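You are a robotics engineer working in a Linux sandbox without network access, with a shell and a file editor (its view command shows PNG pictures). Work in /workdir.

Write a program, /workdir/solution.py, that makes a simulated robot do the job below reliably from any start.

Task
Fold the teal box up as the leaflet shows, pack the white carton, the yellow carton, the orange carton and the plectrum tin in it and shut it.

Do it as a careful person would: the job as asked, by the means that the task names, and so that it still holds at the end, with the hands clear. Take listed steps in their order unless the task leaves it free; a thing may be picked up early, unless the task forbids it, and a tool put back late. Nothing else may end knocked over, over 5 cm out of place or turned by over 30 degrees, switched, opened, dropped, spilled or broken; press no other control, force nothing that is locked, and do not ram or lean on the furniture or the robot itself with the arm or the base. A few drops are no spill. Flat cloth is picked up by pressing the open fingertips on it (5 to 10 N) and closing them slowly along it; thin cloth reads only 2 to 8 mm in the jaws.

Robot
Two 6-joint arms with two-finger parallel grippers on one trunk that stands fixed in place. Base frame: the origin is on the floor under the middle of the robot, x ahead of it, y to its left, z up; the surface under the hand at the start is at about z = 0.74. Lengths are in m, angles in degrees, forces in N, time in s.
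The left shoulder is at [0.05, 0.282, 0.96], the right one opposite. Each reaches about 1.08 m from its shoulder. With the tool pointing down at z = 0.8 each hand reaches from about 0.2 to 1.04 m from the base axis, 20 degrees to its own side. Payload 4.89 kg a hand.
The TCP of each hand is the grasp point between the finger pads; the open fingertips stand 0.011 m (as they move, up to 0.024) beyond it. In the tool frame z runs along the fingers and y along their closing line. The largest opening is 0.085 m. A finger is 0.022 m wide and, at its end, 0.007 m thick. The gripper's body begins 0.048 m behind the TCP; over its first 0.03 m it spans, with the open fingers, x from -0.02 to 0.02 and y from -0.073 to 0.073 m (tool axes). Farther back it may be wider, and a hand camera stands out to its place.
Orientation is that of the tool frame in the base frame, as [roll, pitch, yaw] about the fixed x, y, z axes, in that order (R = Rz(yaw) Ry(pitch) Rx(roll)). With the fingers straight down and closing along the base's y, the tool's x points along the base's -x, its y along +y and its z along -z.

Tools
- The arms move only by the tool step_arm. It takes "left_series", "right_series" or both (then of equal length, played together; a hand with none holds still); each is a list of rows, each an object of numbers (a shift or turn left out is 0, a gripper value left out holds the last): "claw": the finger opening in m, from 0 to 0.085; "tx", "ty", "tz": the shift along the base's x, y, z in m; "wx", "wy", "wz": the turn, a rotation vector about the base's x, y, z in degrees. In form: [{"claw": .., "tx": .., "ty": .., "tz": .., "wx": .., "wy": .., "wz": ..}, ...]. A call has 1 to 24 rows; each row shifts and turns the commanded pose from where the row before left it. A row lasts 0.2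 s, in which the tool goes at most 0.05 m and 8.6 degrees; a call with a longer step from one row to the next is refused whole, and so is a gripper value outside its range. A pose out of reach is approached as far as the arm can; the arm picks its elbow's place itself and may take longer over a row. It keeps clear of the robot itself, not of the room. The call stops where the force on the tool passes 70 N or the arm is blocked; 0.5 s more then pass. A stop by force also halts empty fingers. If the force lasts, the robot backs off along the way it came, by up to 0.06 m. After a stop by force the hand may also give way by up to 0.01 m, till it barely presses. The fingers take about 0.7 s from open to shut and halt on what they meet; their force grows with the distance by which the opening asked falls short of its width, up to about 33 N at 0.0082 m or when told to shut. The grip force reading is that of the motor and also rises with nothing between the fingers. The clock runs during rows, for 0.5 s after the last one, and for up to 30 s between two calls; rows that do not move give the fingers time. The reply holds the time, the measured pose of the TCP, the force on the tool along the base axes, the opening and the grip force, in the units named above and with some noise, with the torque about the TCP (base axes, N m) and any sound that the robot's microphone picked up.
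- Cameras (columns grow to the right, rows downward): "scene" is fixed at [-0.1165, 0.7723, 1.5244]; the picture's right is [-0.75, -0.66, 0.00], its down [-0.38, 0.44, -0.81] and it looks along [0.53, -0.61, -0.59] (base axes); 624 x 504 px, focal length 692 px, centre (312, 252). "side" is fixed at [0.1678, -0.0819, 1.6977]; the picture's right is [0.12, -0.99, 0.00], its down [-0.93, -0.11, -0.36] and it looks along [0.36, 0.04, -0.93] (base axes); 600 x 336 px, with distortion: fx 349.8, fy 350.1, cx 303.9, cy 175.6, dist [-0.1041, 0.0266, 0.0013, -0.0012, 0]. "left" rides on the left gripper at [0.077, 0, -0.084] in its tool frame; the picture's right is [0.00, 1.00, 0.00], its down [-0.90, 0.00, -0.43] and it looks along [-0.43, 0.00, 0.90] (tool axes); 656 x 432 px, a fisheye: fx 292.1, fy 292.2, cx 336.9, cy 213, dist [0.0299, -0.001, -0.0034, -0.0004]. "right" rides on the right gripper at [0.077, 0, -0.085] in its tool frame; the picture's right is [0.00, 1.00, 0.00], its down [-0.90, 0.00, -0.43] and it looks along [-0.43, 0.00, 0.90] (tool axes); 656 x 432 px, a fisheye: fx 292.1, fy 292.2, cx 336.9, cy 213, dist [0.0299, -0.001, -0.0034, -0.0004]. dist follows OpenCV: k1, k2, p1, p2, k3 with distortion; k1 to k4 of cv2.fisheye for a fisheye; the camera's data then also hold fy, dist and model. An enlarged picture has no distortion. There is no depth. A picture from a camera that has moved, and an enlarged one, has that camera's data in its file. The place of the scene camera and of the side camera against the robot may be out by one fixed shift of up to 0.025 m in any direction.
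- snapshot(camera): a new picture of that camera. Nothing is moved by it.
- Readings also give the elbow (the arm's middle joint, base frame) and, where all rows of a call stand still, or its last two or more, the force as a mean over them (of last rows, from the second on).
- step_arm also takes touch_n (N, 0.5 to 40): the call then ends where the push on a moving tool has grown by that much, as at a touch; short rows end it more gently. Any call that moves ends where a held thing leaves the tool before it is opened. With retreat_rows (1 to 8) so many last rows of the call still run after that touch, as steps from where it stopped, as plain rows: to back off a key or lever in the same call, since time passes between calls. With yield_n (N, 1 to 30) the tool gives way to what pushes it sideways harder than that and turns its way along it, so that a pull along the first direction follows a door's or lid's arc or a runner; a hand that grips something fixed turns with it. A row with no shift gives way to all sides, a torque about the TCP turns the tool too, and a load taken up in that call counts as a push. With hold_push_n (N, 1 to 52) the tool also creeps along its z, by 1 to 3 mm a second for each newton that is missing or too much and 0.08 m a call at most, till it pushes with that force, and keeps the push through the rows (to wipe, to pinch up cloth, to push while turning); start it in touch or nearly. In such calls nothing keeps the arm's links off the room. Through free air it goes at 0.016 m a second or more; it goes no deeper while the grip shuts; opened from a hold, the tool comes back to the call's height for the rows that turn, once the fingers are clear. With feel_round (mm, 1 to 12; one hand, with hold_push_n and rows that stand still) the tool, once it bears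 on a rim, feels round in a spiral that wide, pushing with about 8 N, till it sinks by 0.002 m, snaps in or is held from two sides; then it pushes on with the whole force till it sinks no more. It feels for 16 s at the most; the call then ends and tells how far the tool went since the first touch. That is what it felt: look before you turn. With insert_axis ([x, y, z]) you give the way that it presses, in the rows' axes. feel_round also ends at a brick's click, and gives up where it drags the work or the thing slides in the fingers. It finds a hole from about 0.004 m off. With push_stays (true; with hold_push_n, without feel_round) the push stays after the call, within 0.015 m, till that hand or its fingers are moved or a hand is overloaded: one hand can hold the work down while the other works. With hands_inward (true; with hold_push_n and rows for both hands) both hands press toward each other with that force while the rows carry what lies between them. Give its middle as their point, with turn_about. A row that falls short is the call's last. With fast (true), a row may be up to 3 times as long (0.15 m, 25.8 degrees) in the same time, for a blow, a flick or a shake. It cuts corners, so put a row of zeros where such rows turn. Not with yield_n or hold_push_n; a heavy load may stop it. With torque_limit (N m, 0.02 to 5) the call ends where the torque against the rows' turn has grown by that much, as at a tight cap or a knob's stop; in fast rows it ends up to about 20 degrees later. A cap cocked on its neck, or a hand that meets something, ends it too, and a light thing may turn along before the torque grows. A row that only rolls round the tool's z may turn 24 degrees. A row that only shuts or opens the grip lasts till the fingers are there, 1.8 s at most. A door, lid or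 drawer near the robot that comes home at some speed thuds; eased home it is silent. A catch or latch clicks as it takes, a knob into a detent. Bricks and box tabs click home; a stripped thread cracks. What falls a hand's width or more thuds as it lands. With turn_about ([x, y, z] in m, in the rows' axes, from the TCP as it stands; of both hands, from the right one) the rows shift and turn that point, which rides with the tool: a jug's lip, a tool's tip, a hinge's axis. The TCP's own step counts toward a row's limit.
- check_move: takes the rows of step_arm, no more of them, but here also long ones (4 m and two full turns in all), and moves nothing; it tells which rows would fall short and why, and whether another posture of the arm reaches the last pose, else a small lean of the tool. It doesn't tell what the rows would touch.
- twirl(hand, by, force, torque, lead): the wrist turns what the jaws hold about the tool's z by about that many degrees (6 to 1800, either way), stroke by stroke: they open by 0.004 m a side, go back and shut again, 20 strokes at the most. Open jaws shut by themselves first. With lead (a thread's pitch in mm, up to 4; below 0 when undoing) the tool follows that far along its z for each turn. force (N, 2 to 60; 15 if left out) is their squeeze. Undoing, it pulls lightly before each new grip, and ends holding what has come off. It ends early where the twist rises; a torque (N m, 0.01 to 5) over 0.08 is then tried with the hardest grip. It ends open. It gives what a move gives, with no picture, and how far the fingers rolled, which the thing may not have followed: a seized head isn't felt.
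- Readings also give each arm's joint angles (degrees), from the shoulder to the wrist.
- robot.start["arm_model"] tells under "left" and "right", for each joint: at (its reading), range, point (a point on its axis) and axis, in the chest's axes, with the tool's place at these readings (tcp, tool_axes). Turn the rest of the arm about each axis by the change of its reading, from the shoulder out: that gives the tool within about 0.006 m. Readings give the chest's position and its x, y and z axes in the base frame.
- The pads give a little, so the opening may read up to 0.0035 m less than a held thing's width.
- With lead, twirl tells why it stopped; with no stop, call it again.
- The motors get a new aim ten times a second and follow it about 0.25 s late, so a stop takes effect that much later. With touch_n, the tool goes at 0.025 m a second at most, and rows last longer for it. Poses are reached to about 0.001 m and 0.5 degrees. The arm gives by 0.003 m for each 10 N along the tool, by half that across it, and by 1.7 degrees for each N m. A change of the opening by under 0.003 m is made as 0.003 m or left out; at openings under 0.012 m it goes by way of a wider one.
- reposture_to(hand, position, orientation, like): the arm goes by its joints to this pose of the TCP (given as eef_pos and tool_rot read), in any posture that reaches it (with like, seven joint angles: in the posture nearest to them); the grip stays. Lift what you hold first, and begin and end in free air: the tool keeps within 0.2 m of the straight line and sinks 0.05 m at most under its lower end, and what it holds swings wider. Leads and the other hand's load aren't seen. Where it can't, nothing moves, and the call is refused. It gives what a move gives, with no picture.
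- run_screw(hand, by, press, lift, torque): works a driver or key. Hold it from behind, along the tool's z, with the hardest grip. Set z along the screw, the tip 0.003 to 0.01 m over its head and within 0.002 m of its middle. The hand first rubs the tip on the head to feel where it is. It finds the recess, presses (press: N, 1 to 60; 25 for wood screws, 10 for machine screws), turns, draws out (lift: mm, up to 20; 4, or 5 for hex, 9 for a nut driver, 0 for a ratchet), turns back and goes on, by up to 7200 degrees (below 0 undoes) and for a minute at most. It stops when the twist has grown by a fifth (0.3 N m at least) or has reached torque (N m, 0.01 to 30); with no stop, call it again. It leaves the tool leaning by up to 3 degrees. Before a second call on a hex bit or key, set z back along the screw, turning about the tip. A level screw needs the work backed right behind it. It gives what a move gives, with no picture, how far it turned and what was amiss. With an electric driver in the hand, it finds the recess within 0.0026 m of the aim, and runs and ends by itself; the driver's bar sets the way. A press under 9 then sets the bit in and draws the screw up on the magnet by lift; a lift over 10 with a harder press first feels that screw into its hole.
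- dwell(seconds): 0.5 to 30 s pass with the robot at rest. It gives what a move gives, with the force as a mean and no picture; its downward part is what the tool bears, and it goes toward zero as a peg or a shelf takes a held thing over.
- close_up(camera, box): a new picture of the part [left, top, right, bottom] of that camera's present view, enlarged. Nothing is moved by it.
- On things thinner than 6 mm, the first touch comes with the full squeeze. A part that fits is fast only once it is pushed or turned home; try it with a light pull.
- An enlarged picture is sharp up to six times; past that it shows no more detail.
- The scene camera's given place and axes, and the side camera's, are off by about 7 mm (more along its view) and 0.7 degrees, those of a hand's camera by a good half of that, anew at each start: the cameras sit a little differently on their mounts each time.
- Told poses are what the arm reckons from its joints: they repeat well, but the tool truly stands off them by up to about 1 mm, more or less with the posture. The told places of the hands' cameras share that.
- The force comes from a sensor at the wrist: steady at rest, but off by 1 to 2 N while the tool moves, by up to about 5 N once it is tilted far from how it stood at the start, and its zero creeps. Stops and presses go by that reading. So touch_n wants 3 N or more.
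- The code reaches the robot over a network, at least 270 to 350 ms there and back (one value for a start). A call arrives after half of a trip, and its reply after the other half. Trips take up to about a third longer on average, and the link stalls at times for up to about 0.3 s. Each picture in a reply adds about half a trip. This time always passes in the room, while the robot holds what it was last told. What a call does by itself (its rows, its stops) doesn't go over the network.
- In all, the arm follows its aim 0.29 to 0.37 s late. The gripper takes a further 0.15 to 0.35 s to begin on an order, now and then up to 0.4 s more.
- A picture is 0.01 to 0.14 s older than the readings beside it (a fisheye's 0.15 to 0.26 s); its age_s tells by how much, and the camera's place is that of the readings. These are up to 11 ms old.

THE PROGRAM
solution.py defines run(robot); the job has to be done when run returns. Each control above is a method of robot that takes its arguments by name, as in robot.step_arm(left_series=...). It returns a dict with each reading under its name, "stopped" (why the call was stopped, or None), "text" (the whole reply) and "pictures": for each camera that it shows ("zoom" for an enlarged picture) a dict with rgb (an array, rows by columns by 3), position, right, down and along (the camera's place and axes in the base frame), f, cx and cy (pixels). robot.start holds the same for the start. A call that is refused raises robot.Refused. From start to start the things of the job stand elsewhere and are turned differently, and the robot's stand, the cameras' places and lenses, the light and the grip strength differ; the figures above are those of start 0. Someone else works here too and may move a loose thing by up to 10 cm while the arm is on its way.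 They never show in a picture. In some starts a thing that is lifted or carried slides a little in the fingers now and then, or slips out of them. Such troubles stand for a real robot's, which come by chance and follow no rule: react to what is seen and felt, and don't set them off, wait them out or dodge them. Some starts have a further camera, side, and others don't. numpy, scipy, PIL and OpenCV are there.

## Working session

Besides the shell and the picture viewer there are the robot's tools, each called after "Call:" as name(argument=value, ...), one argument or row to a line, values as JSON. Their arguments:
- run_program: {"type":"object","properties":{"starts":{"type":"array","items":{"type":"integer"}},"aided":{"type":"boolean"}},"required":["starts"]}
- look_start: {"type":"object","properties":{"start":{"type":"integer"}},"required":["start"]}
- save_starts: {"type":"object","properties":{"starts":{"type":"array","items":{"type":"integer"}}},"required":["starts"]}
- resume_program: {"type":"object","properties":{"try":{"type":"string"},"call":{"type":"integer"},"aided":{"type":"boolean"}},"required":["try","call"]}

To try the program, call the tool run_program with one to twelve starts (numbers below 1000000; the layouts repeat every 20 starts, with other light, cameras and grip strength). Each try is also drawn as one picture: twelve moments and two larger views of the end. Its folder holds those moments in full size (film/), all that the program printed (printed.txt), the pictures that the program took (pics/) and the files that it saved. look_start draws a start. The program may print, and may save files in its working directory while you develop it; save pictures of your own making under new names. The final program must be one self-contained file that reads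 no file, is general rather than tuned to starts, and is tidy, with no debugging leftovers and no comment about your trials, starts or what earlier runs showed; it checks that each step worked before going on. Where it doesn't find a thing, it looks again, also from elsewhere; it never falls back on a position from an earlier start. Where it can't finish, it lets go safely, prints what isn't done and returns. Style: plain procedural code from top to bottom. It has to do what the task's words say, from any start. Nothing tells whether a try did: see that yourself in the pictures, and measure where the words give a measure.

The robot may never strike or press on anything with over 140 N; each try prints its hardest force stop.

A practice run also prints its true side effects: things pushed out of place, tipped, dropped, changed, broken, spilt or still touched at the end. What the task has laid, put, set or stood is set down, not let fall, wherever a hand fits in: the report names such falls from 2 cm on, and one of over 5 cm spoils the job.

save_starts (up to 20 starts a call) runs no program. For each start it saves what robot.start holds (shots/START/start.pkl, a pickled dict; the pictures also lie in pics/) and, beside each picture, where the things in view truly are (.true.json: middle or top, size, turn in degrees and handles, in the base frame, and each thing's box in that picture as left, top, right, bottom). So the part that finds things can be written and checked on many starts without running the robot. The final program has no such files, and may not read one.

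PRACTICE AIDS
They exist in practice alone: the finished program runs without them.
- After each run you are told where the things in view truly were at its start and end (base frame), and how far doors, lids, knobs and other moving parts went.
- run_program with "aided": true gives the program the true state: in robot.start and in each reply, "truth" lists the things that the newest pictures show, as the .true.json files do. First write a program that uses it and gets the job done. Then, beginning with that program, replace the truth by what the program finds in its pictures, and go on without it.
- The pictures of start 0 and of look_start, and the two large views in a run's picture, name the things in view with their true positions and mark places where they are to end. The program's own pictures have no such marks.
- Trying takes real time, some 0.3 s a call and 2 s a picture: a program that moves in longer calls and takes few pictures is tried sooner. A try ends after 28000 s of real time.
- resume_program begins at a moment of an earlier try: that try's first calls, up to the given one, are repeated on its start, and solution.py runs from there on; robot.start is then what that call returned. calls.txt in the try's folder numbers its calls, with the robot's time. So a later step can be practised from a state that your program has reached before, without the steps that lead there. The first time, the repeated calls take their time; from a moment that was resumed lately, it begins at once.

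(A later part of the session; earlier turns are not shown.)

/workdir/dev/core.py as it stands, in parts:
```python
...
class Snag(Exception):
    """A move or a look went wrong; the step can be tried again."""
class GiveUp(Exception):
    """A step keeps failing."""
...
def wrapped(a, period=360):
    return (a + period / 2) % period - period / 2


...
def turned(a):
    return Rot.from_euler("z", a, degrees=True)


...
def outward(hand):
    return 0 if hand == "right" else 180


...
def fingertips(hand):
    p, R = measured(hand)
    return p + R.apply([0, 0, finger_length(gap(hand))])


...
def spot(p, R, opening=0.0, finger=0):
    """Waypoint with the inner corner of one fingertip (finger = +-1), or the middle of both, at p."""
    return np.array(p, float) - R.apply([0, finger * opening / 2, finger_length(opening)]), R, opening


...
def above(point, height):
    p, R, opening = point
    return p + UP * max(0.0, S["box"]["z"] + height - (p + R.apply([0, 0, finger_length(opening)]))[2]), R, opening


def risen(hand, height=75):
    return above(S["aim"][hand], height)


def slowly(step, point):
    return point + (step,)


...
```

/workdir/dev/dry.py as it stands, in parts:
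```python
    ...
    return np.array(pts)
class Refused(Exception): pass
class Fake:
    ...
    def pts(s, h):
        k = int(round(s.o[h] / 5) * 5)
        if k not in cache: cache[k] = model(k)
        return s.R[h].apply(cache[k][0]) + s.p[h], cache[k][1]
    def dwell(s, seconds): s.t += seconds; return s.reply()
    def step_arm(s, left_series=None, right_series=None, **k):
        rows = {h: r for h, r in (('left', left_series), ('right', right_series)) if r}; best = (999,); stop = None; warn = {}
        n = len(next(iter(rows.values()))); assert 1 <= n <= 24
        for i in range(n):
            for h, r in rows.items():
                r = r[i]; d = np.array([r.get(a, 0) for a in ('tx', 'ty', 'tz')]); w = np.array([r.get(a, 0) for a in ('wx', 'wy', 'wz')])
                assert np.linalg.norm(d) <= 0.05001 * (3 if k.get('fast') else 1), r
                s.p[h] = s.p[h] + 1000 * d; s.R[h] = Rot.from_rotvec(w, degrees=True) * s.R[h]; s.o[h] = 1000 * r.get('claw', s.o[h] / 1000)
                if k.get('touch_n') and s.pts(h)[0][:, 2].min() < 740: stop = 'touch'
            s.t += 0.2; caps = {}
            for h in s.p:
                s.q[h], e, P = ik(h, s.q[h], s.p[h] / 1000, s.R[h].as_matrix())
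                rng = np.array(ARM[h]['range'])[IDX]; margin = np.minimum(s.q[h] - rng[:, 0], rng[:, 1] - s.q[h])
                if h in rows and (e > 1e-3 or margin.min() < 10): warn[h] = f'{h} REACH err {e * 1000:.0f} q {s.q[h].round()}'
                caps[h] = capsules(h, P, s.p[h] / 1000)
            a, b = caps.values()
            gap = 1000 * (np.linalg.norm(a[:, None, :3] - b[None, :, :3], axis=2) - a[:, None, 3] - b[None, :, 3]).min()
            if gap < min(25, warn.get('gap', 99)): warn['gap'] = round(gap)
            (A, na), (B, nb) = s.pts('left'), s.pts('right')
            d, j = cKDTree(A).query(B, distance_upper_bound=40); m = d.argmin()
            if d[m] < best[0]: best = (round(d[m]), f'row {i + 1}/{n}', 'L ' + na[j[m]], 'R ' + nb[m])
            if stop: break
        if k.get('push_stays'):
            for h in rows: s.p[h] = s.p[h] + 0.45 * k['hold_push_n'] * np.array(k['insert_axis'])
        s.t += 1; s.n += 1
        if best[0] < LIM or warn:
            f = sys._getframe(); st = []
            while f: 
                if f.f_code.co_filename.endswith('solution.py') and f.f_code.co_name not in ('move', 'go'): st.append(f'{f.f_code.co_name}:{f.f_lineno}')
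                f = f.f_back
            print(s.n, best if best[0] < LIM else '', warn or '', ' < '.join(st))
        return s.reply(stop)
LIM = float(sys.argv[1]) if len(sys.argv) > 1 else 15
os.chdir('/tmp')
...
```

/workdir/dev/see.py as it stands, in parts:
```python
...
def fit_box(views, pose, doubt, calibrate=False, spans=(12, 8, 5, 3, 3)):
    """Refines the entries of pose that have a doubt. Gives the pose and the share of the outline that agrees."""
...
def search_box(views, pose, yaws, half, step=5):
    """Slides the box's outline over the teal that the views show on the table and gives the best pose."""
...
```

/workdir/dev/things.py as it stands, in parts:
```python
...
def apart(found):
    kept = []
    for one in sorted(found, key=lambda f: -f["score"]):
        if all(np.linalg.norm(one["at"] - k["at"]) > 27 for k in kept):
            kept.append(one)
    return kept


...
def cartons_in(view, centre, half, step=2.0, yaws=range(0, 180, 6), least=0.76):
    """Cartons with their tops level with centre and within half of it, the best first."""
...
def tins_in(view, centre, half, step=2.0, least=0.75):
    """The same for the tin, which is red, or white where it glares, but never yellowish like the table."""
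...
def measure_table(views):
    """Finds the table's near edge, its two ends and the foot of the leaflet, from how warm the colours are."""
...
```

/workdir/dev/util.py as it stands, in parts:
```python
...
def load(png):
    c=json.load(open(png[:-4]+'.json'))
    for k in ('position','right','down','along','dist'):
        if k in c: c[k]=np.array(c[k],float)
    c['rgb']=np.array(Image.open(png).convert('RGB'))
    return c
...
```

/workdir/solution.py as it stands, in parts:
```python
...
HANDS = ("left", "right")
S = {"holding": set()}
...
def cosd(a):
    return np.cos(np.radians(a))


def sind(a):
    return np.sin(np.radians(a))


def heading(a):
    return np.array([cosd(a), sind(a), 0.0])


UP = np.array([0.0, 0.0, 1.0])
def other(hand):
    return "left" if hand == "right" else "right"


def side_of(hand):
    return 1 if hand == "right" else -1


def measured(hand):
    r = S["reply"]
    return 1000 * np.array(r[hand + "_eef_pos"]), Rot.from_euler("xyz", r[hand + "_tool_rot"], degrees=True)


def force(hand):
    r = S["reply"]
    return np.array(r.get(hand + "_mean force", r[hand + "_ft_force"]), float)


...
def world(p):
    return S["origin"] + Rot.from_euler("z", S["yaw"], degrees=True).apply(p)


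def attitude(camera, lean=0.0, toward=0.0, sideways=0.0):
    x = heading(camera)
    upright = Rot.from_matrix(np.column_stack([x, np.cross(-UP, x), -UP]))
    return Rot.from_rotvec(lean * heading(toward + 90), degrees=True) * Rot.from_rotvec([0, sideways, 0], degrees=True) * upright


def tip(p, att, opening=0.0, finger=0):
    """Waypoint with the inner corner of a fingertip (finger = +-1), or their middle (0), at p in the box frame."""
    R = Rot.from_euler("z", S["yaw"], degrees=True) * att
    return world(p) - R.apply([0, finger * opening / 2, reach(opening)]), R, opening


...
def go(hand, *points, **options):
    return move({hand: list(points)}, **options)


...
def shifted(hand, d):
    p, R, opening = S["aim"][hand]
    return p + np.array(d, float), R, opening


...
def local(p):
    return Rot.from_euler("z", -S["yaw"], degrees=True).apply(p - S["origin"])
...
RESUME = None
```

```bash
cd /workdir; cat > dev/track.py <<'E'


def sight_box(hand, *changed):
    raise NotImplementedError


def sight_thing(hand, name):
    raise NotImplementedError
E
cat > dev/fold.py <<'E'


# ---------------------------------------------------------------- holding and shifting the box

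def retire(hand, y=30):
    """Lifts a hand to its place beside the box, from where its camera overlooks it."""
    go(hand, risen(hand, S["headroom"]), tip([140 * side_of(hand), y, max(135, S["headroom"])], attitude(-90, 10, outward(hand)), 36))


def stand_aside(hand):
    go(hand, risen(hand, S["headroom"]), tip([270 * side_of(hand), -20, 190], attitude(-90), 36))


def press_on(hand, point, against=None, push=30):
    """Sets the fingertips on the box and leaves them pressing. The push leans a little against the coming pull."""
    axis = -UP - [0.15, 0, 0] + (0 if against is None else 0.15 * heading(against + S["box"]["yaw"]))
    near = (point[0] + 12 * UP,) + point[1:]
    go(hand, risen(hand, S["headroom"]), above(near, max(S["headroom"], 80)), near, slowly(5, (point[0] + UP,) + point[1:]))
    go(hand, S["aim"][hand], still=4, hold_push_n=push, push_stays=True, insert_axis=axis.tolist())
    S["aim"][hand] = shifted(hand, 0.45 * push * axis)


def hold(hand, x, y, against=None, opening=60, camera=None, lean=15, watch=30):
    """Holds the card down with one hand, and sights the box afresh with the other."""
    settle()
    retire(other(hand), watch)
    if S["holding"].get(hand) != (x, y):
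        R = attitude(outward(hand) if camera is None else camera, lean, outward(hand))
        press_on(hand, tip([x, y, 3 + 9 * sind(lean)], R, opening), against)
        S["holding"][hand] = x, y
    sight_box(other(hand))
    if np.linalg.norm(local(fingertips(hand)) - [x, y, 5]) > 10:
        raise Snag("the holding fingers are not where they belong")


def slide_path(box, station):
    """Poses (x, y, yaw) that take the box to a station; it turns where it stays clear of the leaflet."""
    turn = wrapped(station[2] - box["yaw"])
    keys = [(box["x"], box["y"], box["yaw"], 0), (*station[:2], box["yaw"] + turn, 0)]
    keys = np.array([(x - 45 * sind(yaw), y + 45 * cosd(yaw), yaw) for x, y, yaw, _ in keys])
    if abs(turn) > 40:
        x = min(keys[1, 0], S["table"]["leaflet"] - 245)
        keys = np.array([keys[0], (x, keys[1, 1], keys[0, 2]), (x, *keys[1, 1:]), keys[1]])
    middles = np.vstack([np.linspace(a, b, 2 + int(np.abs((b - a) / [10, 10, 3]).max())) for a, b in zip(keys, keys[1:])])
    return [(x + 45 * sind(yaw), y - 45 * cosd(yaw), yaw) for x, y, yaw in middles]


def settle():
    """Slides the box to its station under two spread fingertips, if it is not there."""
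    for _ in range(4):
        box, station = S["box"], S["station"]
        if station is None or np.hypot(box["x"] - station[0], box["y"] - station[1]) < 10 and abs(wrapped(box["yaw"] - station[2])) < 4:
            return
        path = slide_path(box, station)
        R = attitude(180 - (path[-1][2] + path[0][2]) / 2)
        stand_aside("left")
        go("right", risen("right", S["headroom"]), tip([0, 0, 80], R, 76), tip([0, 0, 15], R, 76), slowly(4, tip([0, 0, -1], R, 76)))
        go("right", *[spot([x, y, box["z"] - 1], turned(yaw) * R, 76) for x, y, yaw in path[1:]])
        box.update(zip(("x", "y", "yaw"), station))
        retire("right")
        sight_box("right")
    raise Snag("the box does not slide to its place")


# ---------------------------------------------------------------- folding

def confirm(hand, name, least, watch=30):
    retire(hand, watch)
    sight_box(hand, name)
    if S["box"][name] < least:
        raise Snag(f"the {name} stands at {S['box'][name]:.0f} degrees only")


def pushed_back(hand, out):
    return force(hand) @ heading(out + S["box"]["yaw"])


def edge_finger(hinge, out, camera):
    """Gives waypoints for the outer finger of half-open jaws: so far out from a hinge, so high."""
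    R = attitude(camera, 10, out)
    finger = np.sign(R.apply([0, 1, 0]) @ heading(out))
    return lambda u, z: tip(np.array([*hinge, 0.0]) + u * heading(out) + z * UP, R, 36, finger)


def prise(hand, at, out, length, angle):
    """Catches the free edge of a flat panel with one pad and swings it up; it then stays ajar."""
    go(hand, above(at(length + 7, 0), 75), at(length + 7, 5))
    if not go(hand, at(length + 7, -4), step=2, touch_n=4):
        raise Snag("no table under the finger")
    z = S["aim"][hand][0][2] - at(length + 7, 0)[0][2] - 0.7
    r = length - 7
    go(hand, at(length + 2, z), at(r, z), step=4)
    for _ in range(3):
        missing = 14 + S["attempt"] - pushed_back(hand, out)
        if missing < 2:
            break
        r -= missing / 2.5
        go(hand, at(r, z))
    go(hand, *[at(r * cosd(a), z + (r + 1.5) * sind(a)) for a in np.linspace(0, angle, 10)[1:]], step=8)
    if pushed_back(hand, out) < 2.5:
        raise Snag("the edge of the card got away")
    go(hand, at(length + 7, (r + 1.5) * sind(angle)), step=10)


def bend(hand, at, length, angle, seconds):
    """Gets under a panel that stands ajar and bends it over; card springs back by about two fifths."""
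    r = 0.72 * length
    under = [at(length + 7, 50), at(length + 7, 4), at(length - 1, 4), at(0.82 * length, 0.3 * length), at(0.6 * length, 0.5 * length), at(0.3 * length, 0.58 * length)]
    over = [at(r * cosd(a) + 1.5 * sind(a), 1.5 + r * sind(a) - 1.5 * cosd(a)) for a in np.linspace(90, angle, 5)]
    go(hand, *under[int(local(fingertips(hand))[2] < 50):], *over, step=10, still=5 * seconds)
    go(hand, at(-0.3 * length, 0.8 * length), at(0.3 * length, 0.9 * length), at(0.8 * length, length + 10), at(0.8 * length, 75), step=20)


def crease(hand, name, hinge, camera, length, angle, seconds=0, ajar=45):
    out = PANELS[name][2]
    at = edge_finger(hinge, out, camera)
    if S["box"][name] < 15:
        prise(hand, at, out, length, ajar)
    bend(hand, at, length, angle, seconds)


def fold_side(hand):
    s, name = side_of(hand), hand + " side"
    hold(other(hand), -40 * s, 0, outward(hand))
    crease(hand, name, (91.5 * s, 0), -90, 45, 149, 4)
    S["box"][name] = 83
    confirm(hand, name, 72)


def fold_ear(hand, end):
    """Sweeps an ear of a standing side round into the box with the pad of one finger."""
    s, name, e = side_of(hand), f"{hand} {end} ear", -1 if end == "front" else 1
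    hold(other(hand), -40 * s, 0)

    def at(inward, beyond, z=12.5):
        return tip([s * (91.5 - inward), e * (56 + beyond), z], attitude(-90), 60, s)

    go(hand, at(-30, 36, 75), at(-30, 36))
    go(hand, at(-12, 36), at(0, 36), at(12, 33), at(22, 22), at(26, 8), at(27, -8), at(26, -24), at(22, -36), step=9, still=3)
    go(hand, at(30, -20), at(32, 0), at(28, 24), at(28, 24, 75), step=20)
    S["box"][name] = 85
    confirm(hand, name, 65)


def start_roll():
    """Creases the inner wall, which then stands up as a handle for the front wall."""
    hold("left", -42, -88, -90, opening=0, camera=-90, lean=22)
    crease("right", "inner", (15, -107.5), 0, 47.5, 100, ajar=55)
    S["box"].update(ledge=27, inner=27)
    confirm("right", "inner", 12)


def ray(a):
    """The way a panel points that lay toward the front and has been swung up by a."""
    return np.array([0, -cosd(a), sind(a)])


def raise_front():
    def pinch(wall, slope, opening, r=22):
        return tip(np.array([15, -59, 1.5]) + 45.2 * ray(wall) + r * ray(slope), attitude(0, 90 - slope, -90), opening)

    hold("left", -48, 55, -90)
    go("right", above(pinch(0, 70, 70, 75), 110), pinch(0, 70, 70, 75), pinch(0, 70, 70))
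    go("right", pinch(0, 70, 0), still=2)
    if gap("right") < 1:
        raise Snag("the inner wall is not between the fingers")
    go("right", *[pinch(a, 70 + 0.42 * a, 0) for a in np.linspace(0, 78, 7)[1:]], step=6)
    go("right", pinch(62, 96, 0), pinch(45, 85, 0), pinch(45, 85, 70), pinch(45, 85, 70, 70), step=15)
    S["box"].update(front=40, ledge=25, inner=25)
    confirm("right", "front", 30)


def on_inner_wall(x, wall, roll, r, off=0):
    """A point on the back of the inner wall and its normal, with the front wall at wall and rolled in by roll."""
    normal = ray(wall + roll - 90)
    return np.array([x, -59, 1.5]) + 45.2 * ray(wall) + 6.7 * ray(wall + roll / 2) + r * ray(wall + roll) + (1.5 + off) * normal, normal


def roll_front():
    """One hand stands the front wall up and tips the inner wall over; the other squeezes the two together."""
    def push(wall, roll, lean=0, r=28, off=0):
        (p, normal), R = on_inner_wall(32, wall, roll, r, off), attitude(-90, lean, -90, 12)
        across = R.apply([1, 0, 0])
        return tip(p + 5 * normal + 6 * across * np.clip(6 * across @ normal, -1, 1) + R.apply([0, 0, 5]), R)

    def straddle(roll, lean, slack=1):
        p, R = on_inner_wall(-32, 90, roll, 36)[0], attitude(180, lean, -90, -15)
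        return tip(p, R, (p[1] + 60.5 + slack) / cosd(lean), np.sign(R.apply([0, 1, 0])[1]))

    hold("left", -48, 55, -90)
    first = push(40, 40, 12, 22, off=12)
    go("right", above(first, 125), above(first, 90), first)
    go("right", push(45, 48, 12, 22), push(60, 55, 8, 22), push(75, 58, 4, 24), push(90, 60, 0, 26), step=9)
    go("right", push(90, 75), push(90, 90), push(90, 105), push(90, 118), step=5)
    first = straddle(112, 18, 12)
    go("left", risen("left"), (first[0] + 50 * UP,) + first[1:], (first[0] + 6 * UP,) + first[1:])
    go("left", straddle(115, 18, 3), straddle(125, 14), step=4, still=2)
    go("right", shifted("right", [10, 0, 25]), shifted("right", [10, -60, 60]))
    for points in ([straddle(138, 8), straddle(150, 3)], [straddle(160, 0)], [straddle(170, 0)], [straddle(180, 0)]):
        go("left", *points, step=3, still=2)
    go("left", S["aim"]["left"][:2] + (0,), still=4)
    squeezed = gap("left")
    go("left", S["aim"]["left"][:2] + (30,), still=4)
    if not 6 < squeezed < 13:
        raise Snag("the inner wall has not rolled in")
    S["box"].update({name: 90 for name in PANELS if "side" in name or "front" in name}, ledge=80, inner=100)


def lock_front():
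    """Presses on top of the rolled wall till its tabs click into the floor."""
    stand_aside("right")
    retire("left")
    sight_box("left")
    for x in (-45, 45):
        go("left", risen("left", 65), tip([x, -55, 65], attitude(-90)), still=1)
        go("left", tip([x, -55, 52], attitude(-90)), slowly(3, tip([x, -55, 38], attitude(-90))), still=2)
    S["box"].update(ledge=90, inner=90)
    retire("left")
    sight_box("left")


def fold_wing(hand):
    s, name = side_of(hand), hand + " wing"
    hold(other(hand), -45 * s, 160, outward(hand), watch=110)
    crease(hand, name, (87 * s, 173), -90, 38, 168, 2)
    S["box"][name] = 95
    confirm(hand, name, 85, 110)


def fold_flap():
    """The flap is bent less than square: its spring against the front wall is what keeps the lid shut."""
    hold("left", -45, 160, 90, lean=22, watch=110)
    crease("right", "flap", (35, 212), 0, 36.5, 126)
    S["box"]["flap"] = 65
    confirm("right", "flap", 50, 110)


def raise_back():
    """Lifts lid and back wall by a wing; they then stay half up."""
    def pinch(wall, opening, depth=14):
        return tip(np.array([86, 59, 1.5]) + 103 * ray(180 - wall) + depth * ray(90 - wall), attitude(-90, wall - 30, -90), opening)

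    hold("left", -35, -22, opening=0, camera=-90, watch=110)
    go("right", pinch(0, 36, 75), pinch(0, 36))
    go("right", pinch(0, 0), still=1)
    if gap("right") < 1:
        raise Snag("the wing is not between the fingers")
    go("right", *[pinch(a, 0) for a in np.linspace(0, 88, 12)[1:]], step=12, still=10)
    go("right", *[pinch(a, 0) for a in np.linspace(88, 52, 6)[1:]], step=12)
    go("right", pinch(52, 36), still=1)
    go("right", pinch(52, 36, 75))
    S["box"]["back"] = 41
    confirm("right", "back", 30)


def shut_lid():
    """The rear finger swings the lid over while the front finger tucks the flap in behind the front wall."""
    def rear(p, lean, opening):
        R = attitude(0, lean, -90)
        return tip(p, R, opening, np.sign(R.apply([0, 1, 0])[1]))

    def behind(wall, off=0):
        return rear([30, 60.5 + 153 * cosd(wall) + off, 153 * sind(wall) - 14], 0, 80)

    def on_lid(angle, r):
        return np.array([30, 60, 46.5]) + r * ray(90 - angle) + 1.5 * ray(180 - angle)

    def tuck(angle, flap):
        p = on_lid(angle, 72)
        d = p - (on_lid(angle, 108) - 1.5 * ray(180 - angle) + 23 * ray(90 - angle - flap) + 1.5 * ray(180 - angle - flap))
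        return rear(p, np.degrees(np.arctan2(d[2], d[1])), np.linalg.norm(d))

    retire("right")
    sight_box("right")
    press_on("left", tip([-58, -59, 51], attitude(-90, 20, -90, -24)), push=25)
    S["holding"]["left"] = -58, -59
    sight_box("right")
    first = behind(36, 12)
    go("right", risen("right", 160), above(first, 160), first)
    go("right", *[behind(a) for a in (40, 50, 60, 70, 80)], step=12)
    go("right", *[rear(on_lid(a, r), 0, 80) for a, r in ((10, 88), (25, 82), (40, 76), (55, 72))], step=10)
    go("right", tuck(56, 60), still=2, step=5)
    go("right", tuck(57, 75), tuck(59, 90), tuck(62, 102), step=2, still=2)
    go("right", tuck(68, 102), tuck(74, 101), step=3)
    go("right", rear(on_lid(75, 72), 10, 50), rear(on_lid(76, 72), 3, 62), rear(on_lid(77, 72), 0, 75), step=2, still=1)
    go("right", rear(on_lid(85, 74), 0, 75), rear(on_lid(92, 76), 0, 75), step=4, still=3)
    stand_aside("left")
    go("right", risen("right", 110), step=10, still=5)
    S["box"].update(back=90, lid=90, flap=88)
    confirm("right", "lid", 84)
E
cat > dev/job.py <<'E'


# ---------------------------------------------------------------- handling the cartons and the tin

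def width_of(name):
    return 48 if name == TIN else 32


def height_of(name):
    return 16 if name == TIN else 20


def core_of(name, at, yaw):
    """Points along a thing's middle; it reaches half its width beyond them."""
    return at[:2] + np.outer([0] if name == TIN else [-29, -15, 0, 15, 29], heading(yaw)[:2])


def room(points, name):
    """Distance from these points to the nearest thing other than that one."""
    return min(np.linalg.norm(points[:, None] - core_of(n, t["at"], t["yaw"]), axis=2).min() - width_of(n) / 2 for n, t in S["things"].items() if n != name)


def grip_heading(name):
    """Where the camera points when the jaws stand across a thing."""
    thing = S["things"][name]
    if name != TIN:
        return 180 + wrapped(thing["yaw"], 180)
    return max((180, 210, 150, 240, 120, 270), key=lambda a: min(30, room(thing["at"][:2] + np.outer([-38, 38], heading(a + 90)[:2]), name)))


def pick_up(hand, name):
    thing, wide = S["things"][name], width_of(name) + 16

    def at(height, opening=wide):
        return spot(thing["at"] + height * UP, attitude(grip_heading(name)), opening)

    go(hand, risen(hand, 110), above(at(35), 110), at(35), still=1)
    for _ in range(4):
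        moved = sight_thing(hand, name)
        go(hand, above(at(35), 75 if moved > 20 else 0), at(35), still=1)
        if moved < 3:
            break
    else:
        raise Snag("it does not lie still")
    if go(hand, at(-12), step=5, touch_n=5):
        raise Snag("the fingers met something on the way down")
    go(hand, at(-12, width_of(name) - 3), still=2)
    S["load"] = hand, name
    go(hand, at(18, width_of(name) - 3), step=12, loaded=True)


def put_down(hand, name, at, camera, route):
    """Carries what a hand holds along a route of fingertip places and sets it down with its top at at."""
    R, opening = attitude(camera), S["aim"][hand][2]
    go(hand, *[spot(p, R, opening) for p in route], step=25, still=1, loaded=True)
    held = sight_held(hand, name)
    twist = turned(0 if name == TIN else wrapped(camera - held["yaw"], 180))
    p = at + twist.apply(fingertips(hand) - held["at"])
    go(hand, spot([*p[:2], route[-1][2]], twist * R, opening), loaded=True)
    go(hand, slowly(5, spot(p + 8 * UP, twist * R, opening)), spot(p - 6 * UP, twist * R, opening), step=2, touch_n=4, loaded=True)
    if fingertips(hand)[2] > p[2] + 8:
        raise Snag("it met something on the way down")
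    let_go()
    S["things"][name].update(at=at, yaw=camera)
    go(hand, spot(at + 55 * UP, R, width_of(name) + 8), step=15, still=1)
    if sight_thing(hand, name) > 10:
        raise Snag("it does not lie where it was put")


def let_go():
    hand, name = S["load"]
    S["load"] = None
    go(hand, S["aim"][hand][:2] + (width_of(name) + 8,), still=2)
    go(hand, shifted(hand, 25 * UP), step=12)


def hand_for(name):
    return "left" if S["things"][name]["at"][1] > S["box"]["y"] else "right"


def clearance(name, at, yaw, y):
    """How far a thing at that place is from the work: the strip round y, and all that the blank slides over."""
    core, outline = core_of(name, at, yaw), np.vstack([points[::2] for points, _ in RIMS.values()])
    swept = np.vstack([turned(a).apply(outline)[:, :2] + [u, v] for u, v, a in slide_path(S["box"], (S["station"][0], y, -90))[::2]])
    return min(abs(core[:, 1] - y).min() - 174, np.linalg.norm(core[:, None] - swept, axis=2).min() - 10) - width_of(name) / 2


def in_the_way(y):
    return [name for name, thing in S["things"].items() if clearance(name, thing["at"], thing["yaw"], y) < 0]


def move_aside(name):
    thing, table, hand = S["things"][name], S["table"], hand_for(name)
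    stand_aside(other(hand))
    pick_up(hand, name)
    places = [np.array([x, y, S["box"]["z"] + height_of(name)]) for x in np.arange(max(table["edge"] + 80, 380), min(table["leaflet"] - 130, 680), 20)
              for y in np.arange(table["right"] + 120, table["left"] - 120, 20) if (y - S["box"]["y"]) * side_of(hand) < 0]
    for place in sorted(places, key=lambda p: np.linalg.norm(p - thing["at"])):
        if room(core_of(name, place, 0), name) > width_of(name) / 2 + 35 and clearance(name, place, 0, S["station"][1]) > 20:
            return put_down(hand, name, place, 180, [place + 18 * UP])
    raise GiveUp(f"there is no free place for the {name}")


def pack(name, x):
    hand = hand_for(name)
    s = side_of(hand)
    stand_aside(other(hand))
    retire(hand)
    sight_box(hand)
    pick_up(hand, name)
    route = [world([165 * s, 0, 38]), world([145 * s, 0, 67]), world([x, 3, 67])]
    put_down(hand, name, world([x, 3, 3 + height_of(name)]), S["box"]["yaw"] + (outward(hand) if name == TIN else -90) + 360, route)


def close_ranks():
    """Pushes the cartons together to the left, which makes room for the tin."""
    R = attitude(0)
    stand_aside("left")
    retire("right")
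    sight_box("right")
    go("right", tip([75, 3, 80], R, 30), tip([75, 3, 55], R, 30))
    if go("right", tip([75, 3, 13], R, 30), step=5, touch_n=5):
        raise Snag("the fingers met something on the way down")
    go("right", tip([32, 3, 13], R, 30), step=5)
    go("right", tip([40, 3, 13], R, 30), tip([40, 3, 75], R, 30))
    for name, x in zip(CARTONS, (-59, -27, 5)):
        S["things"][name]["at"] = world([x, 3, 23])
    retire("right")
    sight_box("right")


# ---------------------------------------------------------------- the job

def look_round(places):
    """Both hands look from these fingertip places (x, y, distance to either side, height, camera, lean, toward)."""
    views = []
    for x, y, spread, height, camera, lean, toward in places:
        move({hand: [spot([x, y - spread * side_of(hand), S["box"]["z"] + height], attitude(180 + camera * side_of(hand), lean, -toward * side_of(hand)))]
              for hand in HANDS}, still=1)
        views += [look(hand) for hand in HANDS]
    return views


def survey():
    """Finds the blank, trues the hands' cameras on it, feels the table's height and finds the things to pack."""
    box = S["box"]
    move({hand: [risen(hand, 345)] for hand in HANDS})
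    views = look_round([(470, 0, 190, 345, 0, 12, 0), (630, 0, 190, 345, 0, 8, 0)])
    box.update(search_box(views, {**box, "x": 550, "y": 0}, range(-180, 180, 4), (300, 350)))
    x, y, _ = world([0, 45, 0])
    views += look_round([(x - 20, y, 110, 215, 90, 0, 0), (x - 60, y, 150, 190, 0, 15, 90)])
    pose, agreement = fit_box(views, box, {"x": 30, "y": 30, "yaw": 10, "z": 5}, True, (14, 10, 6, 4, 3, 3))
    if agreement < 0.8:
        raise Snag("the flat blank is not clearly seen")
    box.update(pose)
    upright = turned(-box["yaw"]) * attitude(180)
    go("right", tip([0, 0, 75], upright), tip([0, 0, 15], upright))
    if not go("right", tip([0, 0, -12], upright), step=1.5, touch_n=4):
        raise Snag("no table under the finger")
    box["z"] = fingertips("right")[2] - 3 + 0.3 * force("right")[2]
    go("right", risen("right"), spot([x - 60, y - 150, box["z"] + 190], attitude(180, 15, -90)), still=1)
    pose, agreement = fit_box(views + [look("right")], box, {"x": 30, "y": 30, "yaw": 10}, True, (10, 6, 4, 3, 3))
    box.update(pose)
    if fit_box([look("right")], box, {"x": 1, "y": 1}, spans=(3,))[1] < 0.8:
        raise Snag("the blank has been moved")
    S["table"] = measure_table(views[:4])
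    find_things(views)


def station(near, far, wish):
    """A place for the box with that much room before and behind its middle, as near to wish as may be."""
    return max(S["table"]["edge"] + near, min(wish, S["table"]["leaflet"] - far)), S["station"][1], -90


def stand_back():
    if S["load"]:
        go(S["load"][0], shifted(S["load"][0], -70 * UP), step=3, touch_n=4)
        let_go()
    for hand in sorted(HANDS, key=lambda h: h in S["holding"]):
        stand_aside(hand)


def insist(what, step, *arguments):
    """Runs a step till its own checks pass."""
    for S["attempt"] in range(4):
        try:
            if S["attempt"]:
                stand_back()
            return step(*arguments)
        except Snag as snag:
            print(f"Trying again to {what}: {snag}")
    raise GiveUp(f"could not {what}")


def prepare():
    insist("find the blank and the things to pack", survey)
    S["station"] = 0, 0, -90
    S["station"] = station(183, 275, 520)
    y = min(range(-50, 51, 10), key=lambda y: (len(in_the_way(y)), abs(y)))
    S["station"] = S["station"][0], y, -90
    for name in in_the_way(y):
        insist(f"move the {name} aside", move_aside, name)


def fold_tray():
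    for hand in ("right", "left"):
        insist(f"fold the {hand} side", fold_side, hand)
    for hand in ("left", "right"):
        insist(f"fold the {hand} front ear", fold_ear, hand, "front")
    insist("crease the inner wall", start_roll)
    insist("raise the front wall", raise_front)
    insist("roll the front wall", roll_front)
    insist("lock the front wall", lock_front)


def fold_lid():
    S["station"] = station(95, 305, 500)
    for hand in ("left", "right"):
        insist(f"fold the {hand} back ear", fold_ear, hand, "back")
    insist("fold the right wing", fold_wing, "right")
    insist("fold the flap", fold_flap)
    insist("fold the left wing", fold_wing, "left")
    S["station"] = station(95, 250, 500)
    insist("raise the back wall", raise_back)


def fill():
    S["station"] = None
    for name, x in zip(CARTONS, (-55, -6, 43)):
        insist(f"pack the {name}", pack, name, x)
    insist("push the cartons together", close_ranks)
    insist(f"pack the {TIN}", pack, TIN, 51)


def begin(robot):
    S.update(robot=robot, reply=robot.start, holding={}, load=None, station=None, headroom=75, attempt=0, fix={hand: np.zeros(6) for hand in HANDS},
             box={"x": 500.0, "y": 0.0, "z": 740.0, "yaw": -90.0, **dict.fromkeys(list(PANELS)[1:], 0.0)})
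    S["aim"] = {hand: measured(hand) + (round(gap(hand)),) for hand in HANDS}


def run(robot):
    begin(robot)
    try:
        prepare()
        fold_tray()
        fold_lid()
        fill()
        insist("shut the lid", shut_lid)
        print("The box is folded, packed and shut.")
    except (GiveUp, robot.Refused) as reason:
        print(f"The job is not done: {reason}")
    stand_back()
E
cat > dev/track.py <<'E'


def find_things(views):
    """Finds the three cartons and the tin. The palest carton is the white one, the reddest the orange one."""
    table = S["table"]
    for more in ([], [(table["edge"] + 170, 0, 320, 220, 0, 10, 0), (table["edge"] + 320, 0, 320, 220, 0, 10, 0)]):
        views = views + look_round(more)
        cartons, tins = [[f for view in views for f in finder(view, np.array([520, -220 * side_of(view["hand"]), S["box"]["z"] + height]), 300)
                          if table["edge"] + 15 < f["at"][0] < table["leaflet"] - 20 and table["right"] + 40 < f["at"][1] < table["left"] - 40]
                         for finder, height in ((cartons_in, 20), (tins_in, 16))]
        if len(apart(cartons)) >= 3 and tins:
            break
    else:
        raise Snag("not all four things are in sight")
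    best = apart(cartons)[:3]
    for one in best:
        r, g, b = np.mean([f["colour"] for f in cartons if np.linalg.norm(f["at"] - one["at"]) < 20], axis=0)
        one["pallor"], one["hue"] = b / r, (g - b) / (r - b + 1)
    white, *coloured = sorted(best, key=lambda f: -f["pallor"])
    S["things"] = dict(zip(CARTONS + (TIN,), [white, *sorted(coloured, key=lambda f: -f["hue"]), apart(tins)[0]]))


def closely(view, name, at, yaw):
    if name == TIN:
        return tins_in(view, at, 8, 0.5, 0.6)
    return cartons_in(view, at, 16, 0.5, yaw + np.arange(-6, 6.1, 1.5), 0.7)


def sight_thing(hand, name):
    """Finds a thing again under a hand's camera, and tells how far it is from where it was thought to be."""
    view, thing = look(hand), S["things"][name]
    others = [t["at"] for n, t in S["things"].items() if n != name]
    for rough in (tins_in if name == TIN else cartons_in)(view, thing["at"], 140):
        for fine in closely(view, name, rough["at"], rough["yaw"])[:1]:
            if all(np.linalg.norm((fine["at"] - at)[:2]) > 20 for at in others):
                moved = np.linalg.norm(fine["at"] - thing["at"]) + 0.5 * abs(wrapped(fine["yaw"] - thing["yaw"], 180)) * (name != TIN)
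                thing.update(at=fine["at"], yaw=fine["yaw"])
                return moved
    raise Snag(f"the {name} is not in sight")


def sight_held(hand, name):
    across = S["aim"][hand][1].apply([1, 0, 0])
    found = closely(look(hand), name, fingertips(hand) + 12 * UP, np.degrees(np.arctan2(across[1], across[0])))
    if not found:
        raise Snag(f"the {name} is not between the fingers")
    return found[0]


def sight_box(hand, *changed):
    pose, agreement = fit_box([look(hand)], S["box"], {"x": 8, "y": 8, "yaw": 4})
    S["box"].update(pose)
E
cat > dev/dbg.py <<'E'


# ================================================================ development hooks
import pickle, base64, sys
np.set_printoptions(precision=1, suppress=True, linewidth=200)
LOG = open("log.txt", "w")
DBG = {"truth": {}, "n": 0}
NAMES = {"front wall": "front", "wall top": "ledge", "inner wall": "inner", "back wall": "back", "lid": "lid", "lid flap": "flap", "left lid wing": "left wing", "right lid wing": "right wing"}
def note(s):
    LOG.write(s + "\n"); LOG.flush()
def caller(skip=("move", "go", "_move", "dmove", "dsight_box", "dlook", "caller", "<listcomp>")):
    f, out = sys._getframe(), []
    while f and len(out) < 2:
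        if f.f_code.co_name not in skip: out.append(f.f_code.co_name)
        f = f.f_back
    return "<".join(out)
def true_box():
    T = DBG["truth"]; out = {}
    if "teal box" in T:
        b = T["teal box"]; out.update(x=1000 * b["centre"][0], y=1000 * b["centre"][1], yaw=b["yaw"])
    for n, t in T.items():
        if n.startswith("teal box ") and "now" in t:
            out[NAMES.get(n[9:], n[9:])] = t["now"]
    return out
def short(n): return "".join(w[0] for w in n.split()).upper() if " " in n else n
class Spy:
    def __init__(s, robot): s.robot = robot; s.Refused = robot.Refused; s.start = robot.start
    def __getattr__(s, name):
        def call(**k):
            r = getattr(s.robot, name)(**k); DBG["n"] += 1
            if "truth" in r: DBG["truth"] = {t["name"]: t for t in r["truth"]}
            return r
        return call
_move, _look, _sight_box, _insist, _sight_thing, _sight_held = move, look, sight_box, insist, sight_thing, sight_held
def dmove(paths, **k):
    try: return _move(paths, **k)
    finally:
        r = S["reply"]; s = f"#{DBG['n']} t={r['t']} {caller()}"
        for h in paths:
            s += f" {h[0]} {local(fingertips(h))} err {local(measured(h)[0]) - local(S['aim'][h][0])} F {turned(-S['box']['yaw']).apply(force(h))} o {gap(h):.1f}"
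        for h in set(S["holding"]) - set(paths): s += f" | hold {turned(-S['box']['yaw']).apply(force(h))}"
        if r["stopped"]: s += " STOP " + r["stopped"][:110]
        extra = [l for l in r["text"].split("\n") if not re.match(r"(left|right)_(eef|tool|ft|opening|gripper|joint|elbow|mean|still)|(left|right) joints allow|chest|t:|stopped", l)]
        note(s + " " + " ".join(extra)[:300])
def dlook(hand):
    v = DBG["view"] = _look(hand)
    pickle.dump(dict(n=DBG["n"], where=caller(), view=v, box=dict(S["box"]), fix=S["fix"], truth=DBG["truth"], true=true_box(), things=S.get("things"), tips=fingertips(hand)), open("views.pkl", "ab"))
    return v
def dsight_box(hand, *changed):
    before = dict(S["box"])
    if AIDED:
        v = look(hand); S["box"].update(true_box())
        S["box"].update(fit_box([v], S["box"], {"x": 8, "y": 8, "yaw": 4})[0])
    else: _sight_box(hand, *changed)
    b, t = S["box"], true_box()
    s = f"#{DBG['n']} BOX {caller()} {np.array([b['x'], b['y'], b['yaw']])} moved {np.array([b[k] - before[k] for k in ('x', 'y', 'yaw')])}"
    if "x" in t: s += f" err {np.array([b['x'] - t['x'], b['y'] - t['y'], wrapped(b['yaw'] - t['yaw'])])}"
    s += " " + " ".join(f"{short(k)}={b[k]:.0f}" + (f"({t[k]:.0f})" if k in t and abs(t[k] - b[k]) > 2 else "") for k in list(PANELS)[1:] if abs(b[k]) > 2 or abs(t.get(k, 0)) > 2)
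    note(s)
def dthing(f):
    def g(hand, name):
        r = f(hand, name); th = r if isinstance(r, dict) else S["things"][name]; t = DBG["truth"].get(name)
        s = f"#{DBG['n']} THING {f.__name__} {name} local {local(th['at'])} yaw {th['yaw']:.0f} " + (f"score {r['score']:.2f} off {th['at'] - fingertips(hand)}" if isinstance(r, dict) else f"moved {r:.1f}")
        if t: s += f" err {th['at'] - 1000 * np.array(t['centre']) - height_of(name) / 2 * UP} {wrapped(th['yaw'] - t['yaw'], 180):.0f} tilt {t['tilt']}"
        note(s); return r
    return g
def dinsist(what, step, *a):
    DBG["steps"] = DBG.get("steps", 0) + 1
    if RESUME and DBG["steps"] <= RESUME["steps"]:
        if DBG["steps"] == RESUME["steps"]: S.update(RESUME["S"])
        elif DBG["steps"] == 1: S.update({k: v for k, v in RESUME["first"].items()})
        return
    note(f"== {DBG['steps']} {what}")
    _insist(what, step, *a)
    state = {k: v for k, v in S.items() if k not in ("robot", "reply")}
    pickle.dump(dict(steps=DBG["steps"], t=S["reply"]["t"], n=DBG["n"], S=state), open("states.pkl", "ab"))
    if DBG["steps"] == 1: note(f"z {S['box']['z']:.1f} table {S['table']} fix {S['fix']}")
    if STOP and STOP in what: raise GiveUp("stop")
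_print = print
def print(*a): note("PRINT " + " ".join(map(str, a))); _print(*a)
move, look, sight_box, insist, sight_thing, sight_held = dmove, dlook, dsight_box, dinsist, dthing(_sight_thing), dthing(_sight_held)
_run = run
def run(robot):
    if RESUME:
        DBG["n"] = RESUME["n"]
        if "left_eef_pos" not in robot.start: robot.start = robot.dwell(seconds=0.5); DBG["n"] += 1
    _run(Spy(robot))
E
cat > dev/mk.py <<'E'
"""mk.py [final] [aided] [stop=words] [from=RUN:STEP] [exp=file]"""
import sys, glob, pickle, base64, os, ast
os.chdir('/workdir')
a = dict((x.split('=') + [True])[:2] for x in sys.argv[1:])
s = ''.join(open(f'dev/{n}.py').read() for n in ('core', 'see', 'things', 'track', 'fold', 'job'))
if 'final' not in a:
    if 'exp' in a: s += open(f"dev/{a['exp']}.py").read()
    s += open('dev/dbg.py').read() + f"AIDED = {'aided' in a}\nSTOP = {a.get('stop')!r}\n"
    if 'from' in a:
        r, k = a['from'].split(':'); d = glob.glob(f'runs/{r}*')[0]
        def states(d):
            f = open(d + '/states.pkl', 'rb'); out = []
            while True:
                try: out.append(pickle.load(f))
                except EOFError: return out
        st = states(d); x = [x for x in st if x['steps'] == int(k)][0]
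        import re
        m = re.search(r'b64decode\("(.*)"\)', open(d + '/solution.py').read())
        x['first'] = st[0]['S'] if st[0]['steps'] == 1 else pickle.loads(base64.b64decode(m.group(1)))['first']
        s += f'RESUME = pickle.loads(base64.b64decode("{base64.b64encode(pickle.dumps(x)).decode()}"))\n'
        print(os.path.basename(d), 'call', x['n'], 't', x['t'], [l.strip() for l in open(d + '/calls.txt') if l.split()[0] == str(x['n'])])
    else: s += 'RESUME = None\n'
ast.parse(s); open('solution.py', 'w').write(s)
os.system('python3 -m pyflakes solution.py 2>/dev/null | head')
E
python3 - <<'P'
s=open('/workdir/dev/dry.py').read()
s=s.replace("if k.get('touch_n') and s.pts(h)[0][:, 2].min() < 740: stop = 'touch'","if k.get('touch_n') and s.pts(h)[0][:, 2].min() < 740: stop = 'touch'\n                P = s.pts(h)[0]; c = (FOOT + 0.51 * (P[:, 2] - 740) - P[:, 0])[P[:, 2] < 1010]\n                if len(c) and c.min() < min(20, warn.get('leaflet', 99)): warn['leaflet'] = round(c.min())")
i=s.index("LIM = float")
s=s[:i]+'''LIM = float(sys.argv[1]); EDGE, FOOT, Y = map(float, sys.argv[2:5])
os.chdir('/tmp')
g = runpy.run_path('/workdir/solution.py'); G = g['run'].__globals__; S = G['S']
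G['sight_box'] = lambda *a, **k: None; G['pushed_back'] = lambda *a: 14; G['sight_thing'] = lambda *a: 0
G['sight_held'] = lambda h, n: {'at': G['fingertips'](h) + [0, 0, 12], 'yaw': 0}
_gap = G['gap']; G['gap'] = lambda h: 9 if sys._getframe(1).f_code.co_name in ('raise_front', 'roll_front', 'raise_back') else _gap(h)
def survey():
    S['box'].update(x=EDGE + 200, y=40, yaw=float(sys.argv[5]) if len(sys.argv) > 5 else -70); S['table'] = dict(edge=EDGE, leaflet=FOOT, left=600, right=-600)
    S['things'] = {n: dict(at=np.array([EDGE + x, y, 760]), yaw=a) for n, x, y, a in zip(G['CARTONS'] + (G['TIN'],), (130, 290, 290, 140), (230, 330, -300, -170), (30, 80, -40, 0))}
G['survey'] = survey
_way = G['in_the_way']; G['in_the_way'] = lambda y: _way(y) if y == Y else [0] * 9
f = Fake()
g['run'](f); print('calls', f.n, 'time', round(f.t))
'''
s=s.replace("not in ('move', 'go')","not in ('move', 'go', 'insist', 'run')").replace("' < '.join(st))","' < '.join(st[:2]))")
open('/workdir/dev/dry.py','w').write(s)
P
python3 dev/mk.py final; python3 dev/dry.py 12 290 790 0
```

```text
Trying again to fold the right side: the holding fingers are not where they belong
Trying again to fold the right side: the holding fingers are not where they belong
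Trying again to fold the right side: the holding fingers are not where they belong
Trying again to fold the right side: the holding fingers are not where they belong
The job is not done: could not fold the right side
calls 36 time 93
```

```bash
cd /workdir; python3 - <<'P'
s=open('/workdir/dev/dry.py').read()
s=s.replace("for h in rows: s.p[h] = s.p[h] + 0.45 * k['hold_push_n'] * np.array(k['insert_axis'])","for h in rows: OFF[h] = 0.45 * k['hold_push_n'] * np.array(k['insert_axis'])")
s=s.replace("        n = len(next(iter(rows.values()))); assert","        for h in rows: s.p[h] = s.p[h] + OFF.pop(h, 0)\n        n = len(next(iter(rows.values()))); assert")
s=s.replace("class Refused","OFF = {}\nclass Refused")
s=s.replace("if k.get('touch_n') and s.pts(h)[0][:, 2].min() < 740","if k.get('touch_n') and s.pts(h)[0][:, 2].min() < 739")
s=s.replace("if h in rows and (e > 1e-3","if h in rows and i > 0 and (e > 1e-3")
open('/workdir/dev/dry.py','w').write(s)
P
python3 dev/dry.py 12 290 790 0
```

```text
25 (7, 'row 24/24', 'L smallbox', 'R link1')  bend:592 < crease:601
26 (7, 'row 12/12', 'L smallbox', 'R link1')  bend:592 < crease:601
37 (7, 'row 24/24', 'L link-1', 'R smallbox')  bend:592 < crease:601
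38 (7, 'row 12/12', 'L link-1', 'R smallbox')  bend:592 < crease:601
77 (10, 'row 3/5', 'L smallbox', 'R link1')  roll_front:679 < fold_tray:984
118 (10, 'row 24/24', 'L smallbox', 'R link1')  bend:592 < crease:601
127 (0, 'row 14/14', 'L smallbox', 'R smallbox')  bend:592 < crease:601
128 (3, 'row 1/7', 'L smallbox', 'R smallbox')  bend:593 < crease:601
138 (10, 'row 24/24', 'L link-1', 'R smallbox')  bend:592 < crease:601
223 (9, 'row 8/8', 'L link-1', 'R smallbox')  shut_lid:766
224 (9, 'row 1/10', 'L link-1', 'R smallbox')  shut_lid:767
225 (9, 'row 5/9', 'L link-1', 'R smallbox')  shut_lid:768
226 (9, 'row 1/7', 'L link-1', 'R smallbox')  stand_aside:493 < shut_lid:769
The box is folded, packed and shut.
calls 230 time 592
```

```bash
cd /workdir; sed -i 's/camera=None, lean=15, watch=30/camera=None, lean=20, watch=30/; s/hold("left", -45, 160, 90, lean=22, watch=110)/hold("left", -45, 160, 90, lean=24, watch=110)/; s/crease("right", "flap", (35, 212)/crease("right", "flap", (42, 212)/; s/opening=0, camera=-90, watch=110)/opening=0, camera=-90, lean=15, watch=110)/' dev/fold.py; python3 dev/mk.py final; for a in "290 790 0" "240 710 -50 97" "390 860 50 180" "390 920 -50"; do echo "== $a"; python3 dev/dry.py 9 $a | cut -c1-150 | awk '{k=$NF $(NF-2)} k!=p{print} {p=k}' | head -24; done
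```

```text
== 290 790 0
The box is folded, packed and shut.
calls 230 time 592
== 240 710 -50 97
1 (0, 'row 17/23', 'L body', 'R link1') {'gap': -82} stand_aside:493 < move_aside:866
2 (0, 'row 2/10', 'L body', 'R camera') {'gap': -85} pick_up:809 < move_aside:867
3 (1, 'row 3/3', 'L link1', 'R body') {'gap': -7} pick_up:812 < move_aside:867
4 (1, 'row 10/10', 'L link1', 'R body') {'gap': -7} pick_up:817 < move_aside:867
5 (1, 'row 3/3', 'L link1', 'R body') {'gap': 8} pick_up:819 < move_aside:867
6 (1, 'row 3/3', 'L link1', 'R body') {'gap': -5} pick_up:821 < move_aside:867
7 (0, 'row 3/6', 'L link1', 'R body') {'gap': -2} put_down:827 < move_aside:872
8 (0, 'row 1/1', 'L link1', 'R body') {'gap': 10} put_down:831 < move_aside:872
9 (0, 'row 3/12', 'L link1', 'R body') {'gap': 11} put_down:832 < move_aside:872
10 (0, 'row 1/3', 'L link1', 'R body') {'gap': 24} let_go:845 < put_down:835
11 (0, 'row 3/3', 'L link1', 'R body') {'gap': 13} let_go:846 < put_down:835
12 (0, 'row 3/5', 'L link1', 'R body') {'gap': 7} put_down:837 < move_aside:872
13 (1, 'row 2/2', 'L link1', 'R body') {'gap': 7} stand_aside:493 < move_aside:866
14 (0, 'row 2/10', 'L finger1', 'R link1') {'gap': -47} pick_up:809 < move_aside:867
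15  {'gap': 11} pick_up:812 < move_aside:867
16  {'gap': 14} pick_up:817 < move_aside:867
18  {'gap': 19} pick_up:821 < move_aside:867
19  {'gap': 17} put_down:827 < move_aside:872
26 (1, 'row 5/18', 'L smallbox', 'R body') {'gap': -24} settle:539 < hold:507
27  {'gap': -23} settle:540 < hold:507
30 (0, 'row 8/13', 'L link-1', 'R body') {'gap': -85} retire:489 < settle:542
31 (0, 'row 1/2', 'L link1', 'R body') {'gap': -66} retire:489 < hold:508
32 (0, 'row 1/17', 'L link1', 'R body') {'gap': -66} press_on:500 < hold:511
The box is folded, packed and shut.
== 390 860 50 180
The box is folded, packed and shut.
calls 239 time 620
== 390 920 -50
The box is folded, packed and shut.
calls 226 time 585
```

```bash
cd /workdir; python3 - <<'P'
s=open('/workdir/dev/fold.py').read()
a=s.index("def retire("); b=s.index("def press_on(")
s=s[:a]+'''def retire(hand, ahead=30):
    """Lifts a hand to its place beside the box, from where its camera overlooks it."""
    s = side_of(hand)
    go(hand, risen(hand), spot(world([0, 0, 0]) + [ahead, -140 * s, 135], attitude(180, 10, -90 * s), 36))


def stand_aside(hand):
    go(hand, risen(hand), spot(world([0, 0, 0]) + [-20, -270 * side_of(hand), 190], attitude(180), 36))


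'''+s[b:]
s=s.replace('risen(hand, S["headroom"]), above(near, max(S["headroom"], 80))','risen(hand), above(near, 80)').replace('risen("right", S["headroom"])','risen("right")')
open('/workdir/dev/fold.py','w').write(s)
P
sed -i 's/ headroom=75,//' dev/job.py; python3 dev/mk.py final; for a in "240 710 -50 97" "240 710 50 -120"; do echo "== $a"; python3 dev/dry.py 9 $a | cut -c1-150 | awk '{k=$NF $(NF-2)} k!=p{print} {p=k}' | head -24; done; python3 dev/mk.py aided
```

```text
== 240 710 -50 97
The box is folded, packed and shut.
calls 244 time 634
== 240 710 50 -120
The box is folded, packed and shut.
calls 230 time 594
```

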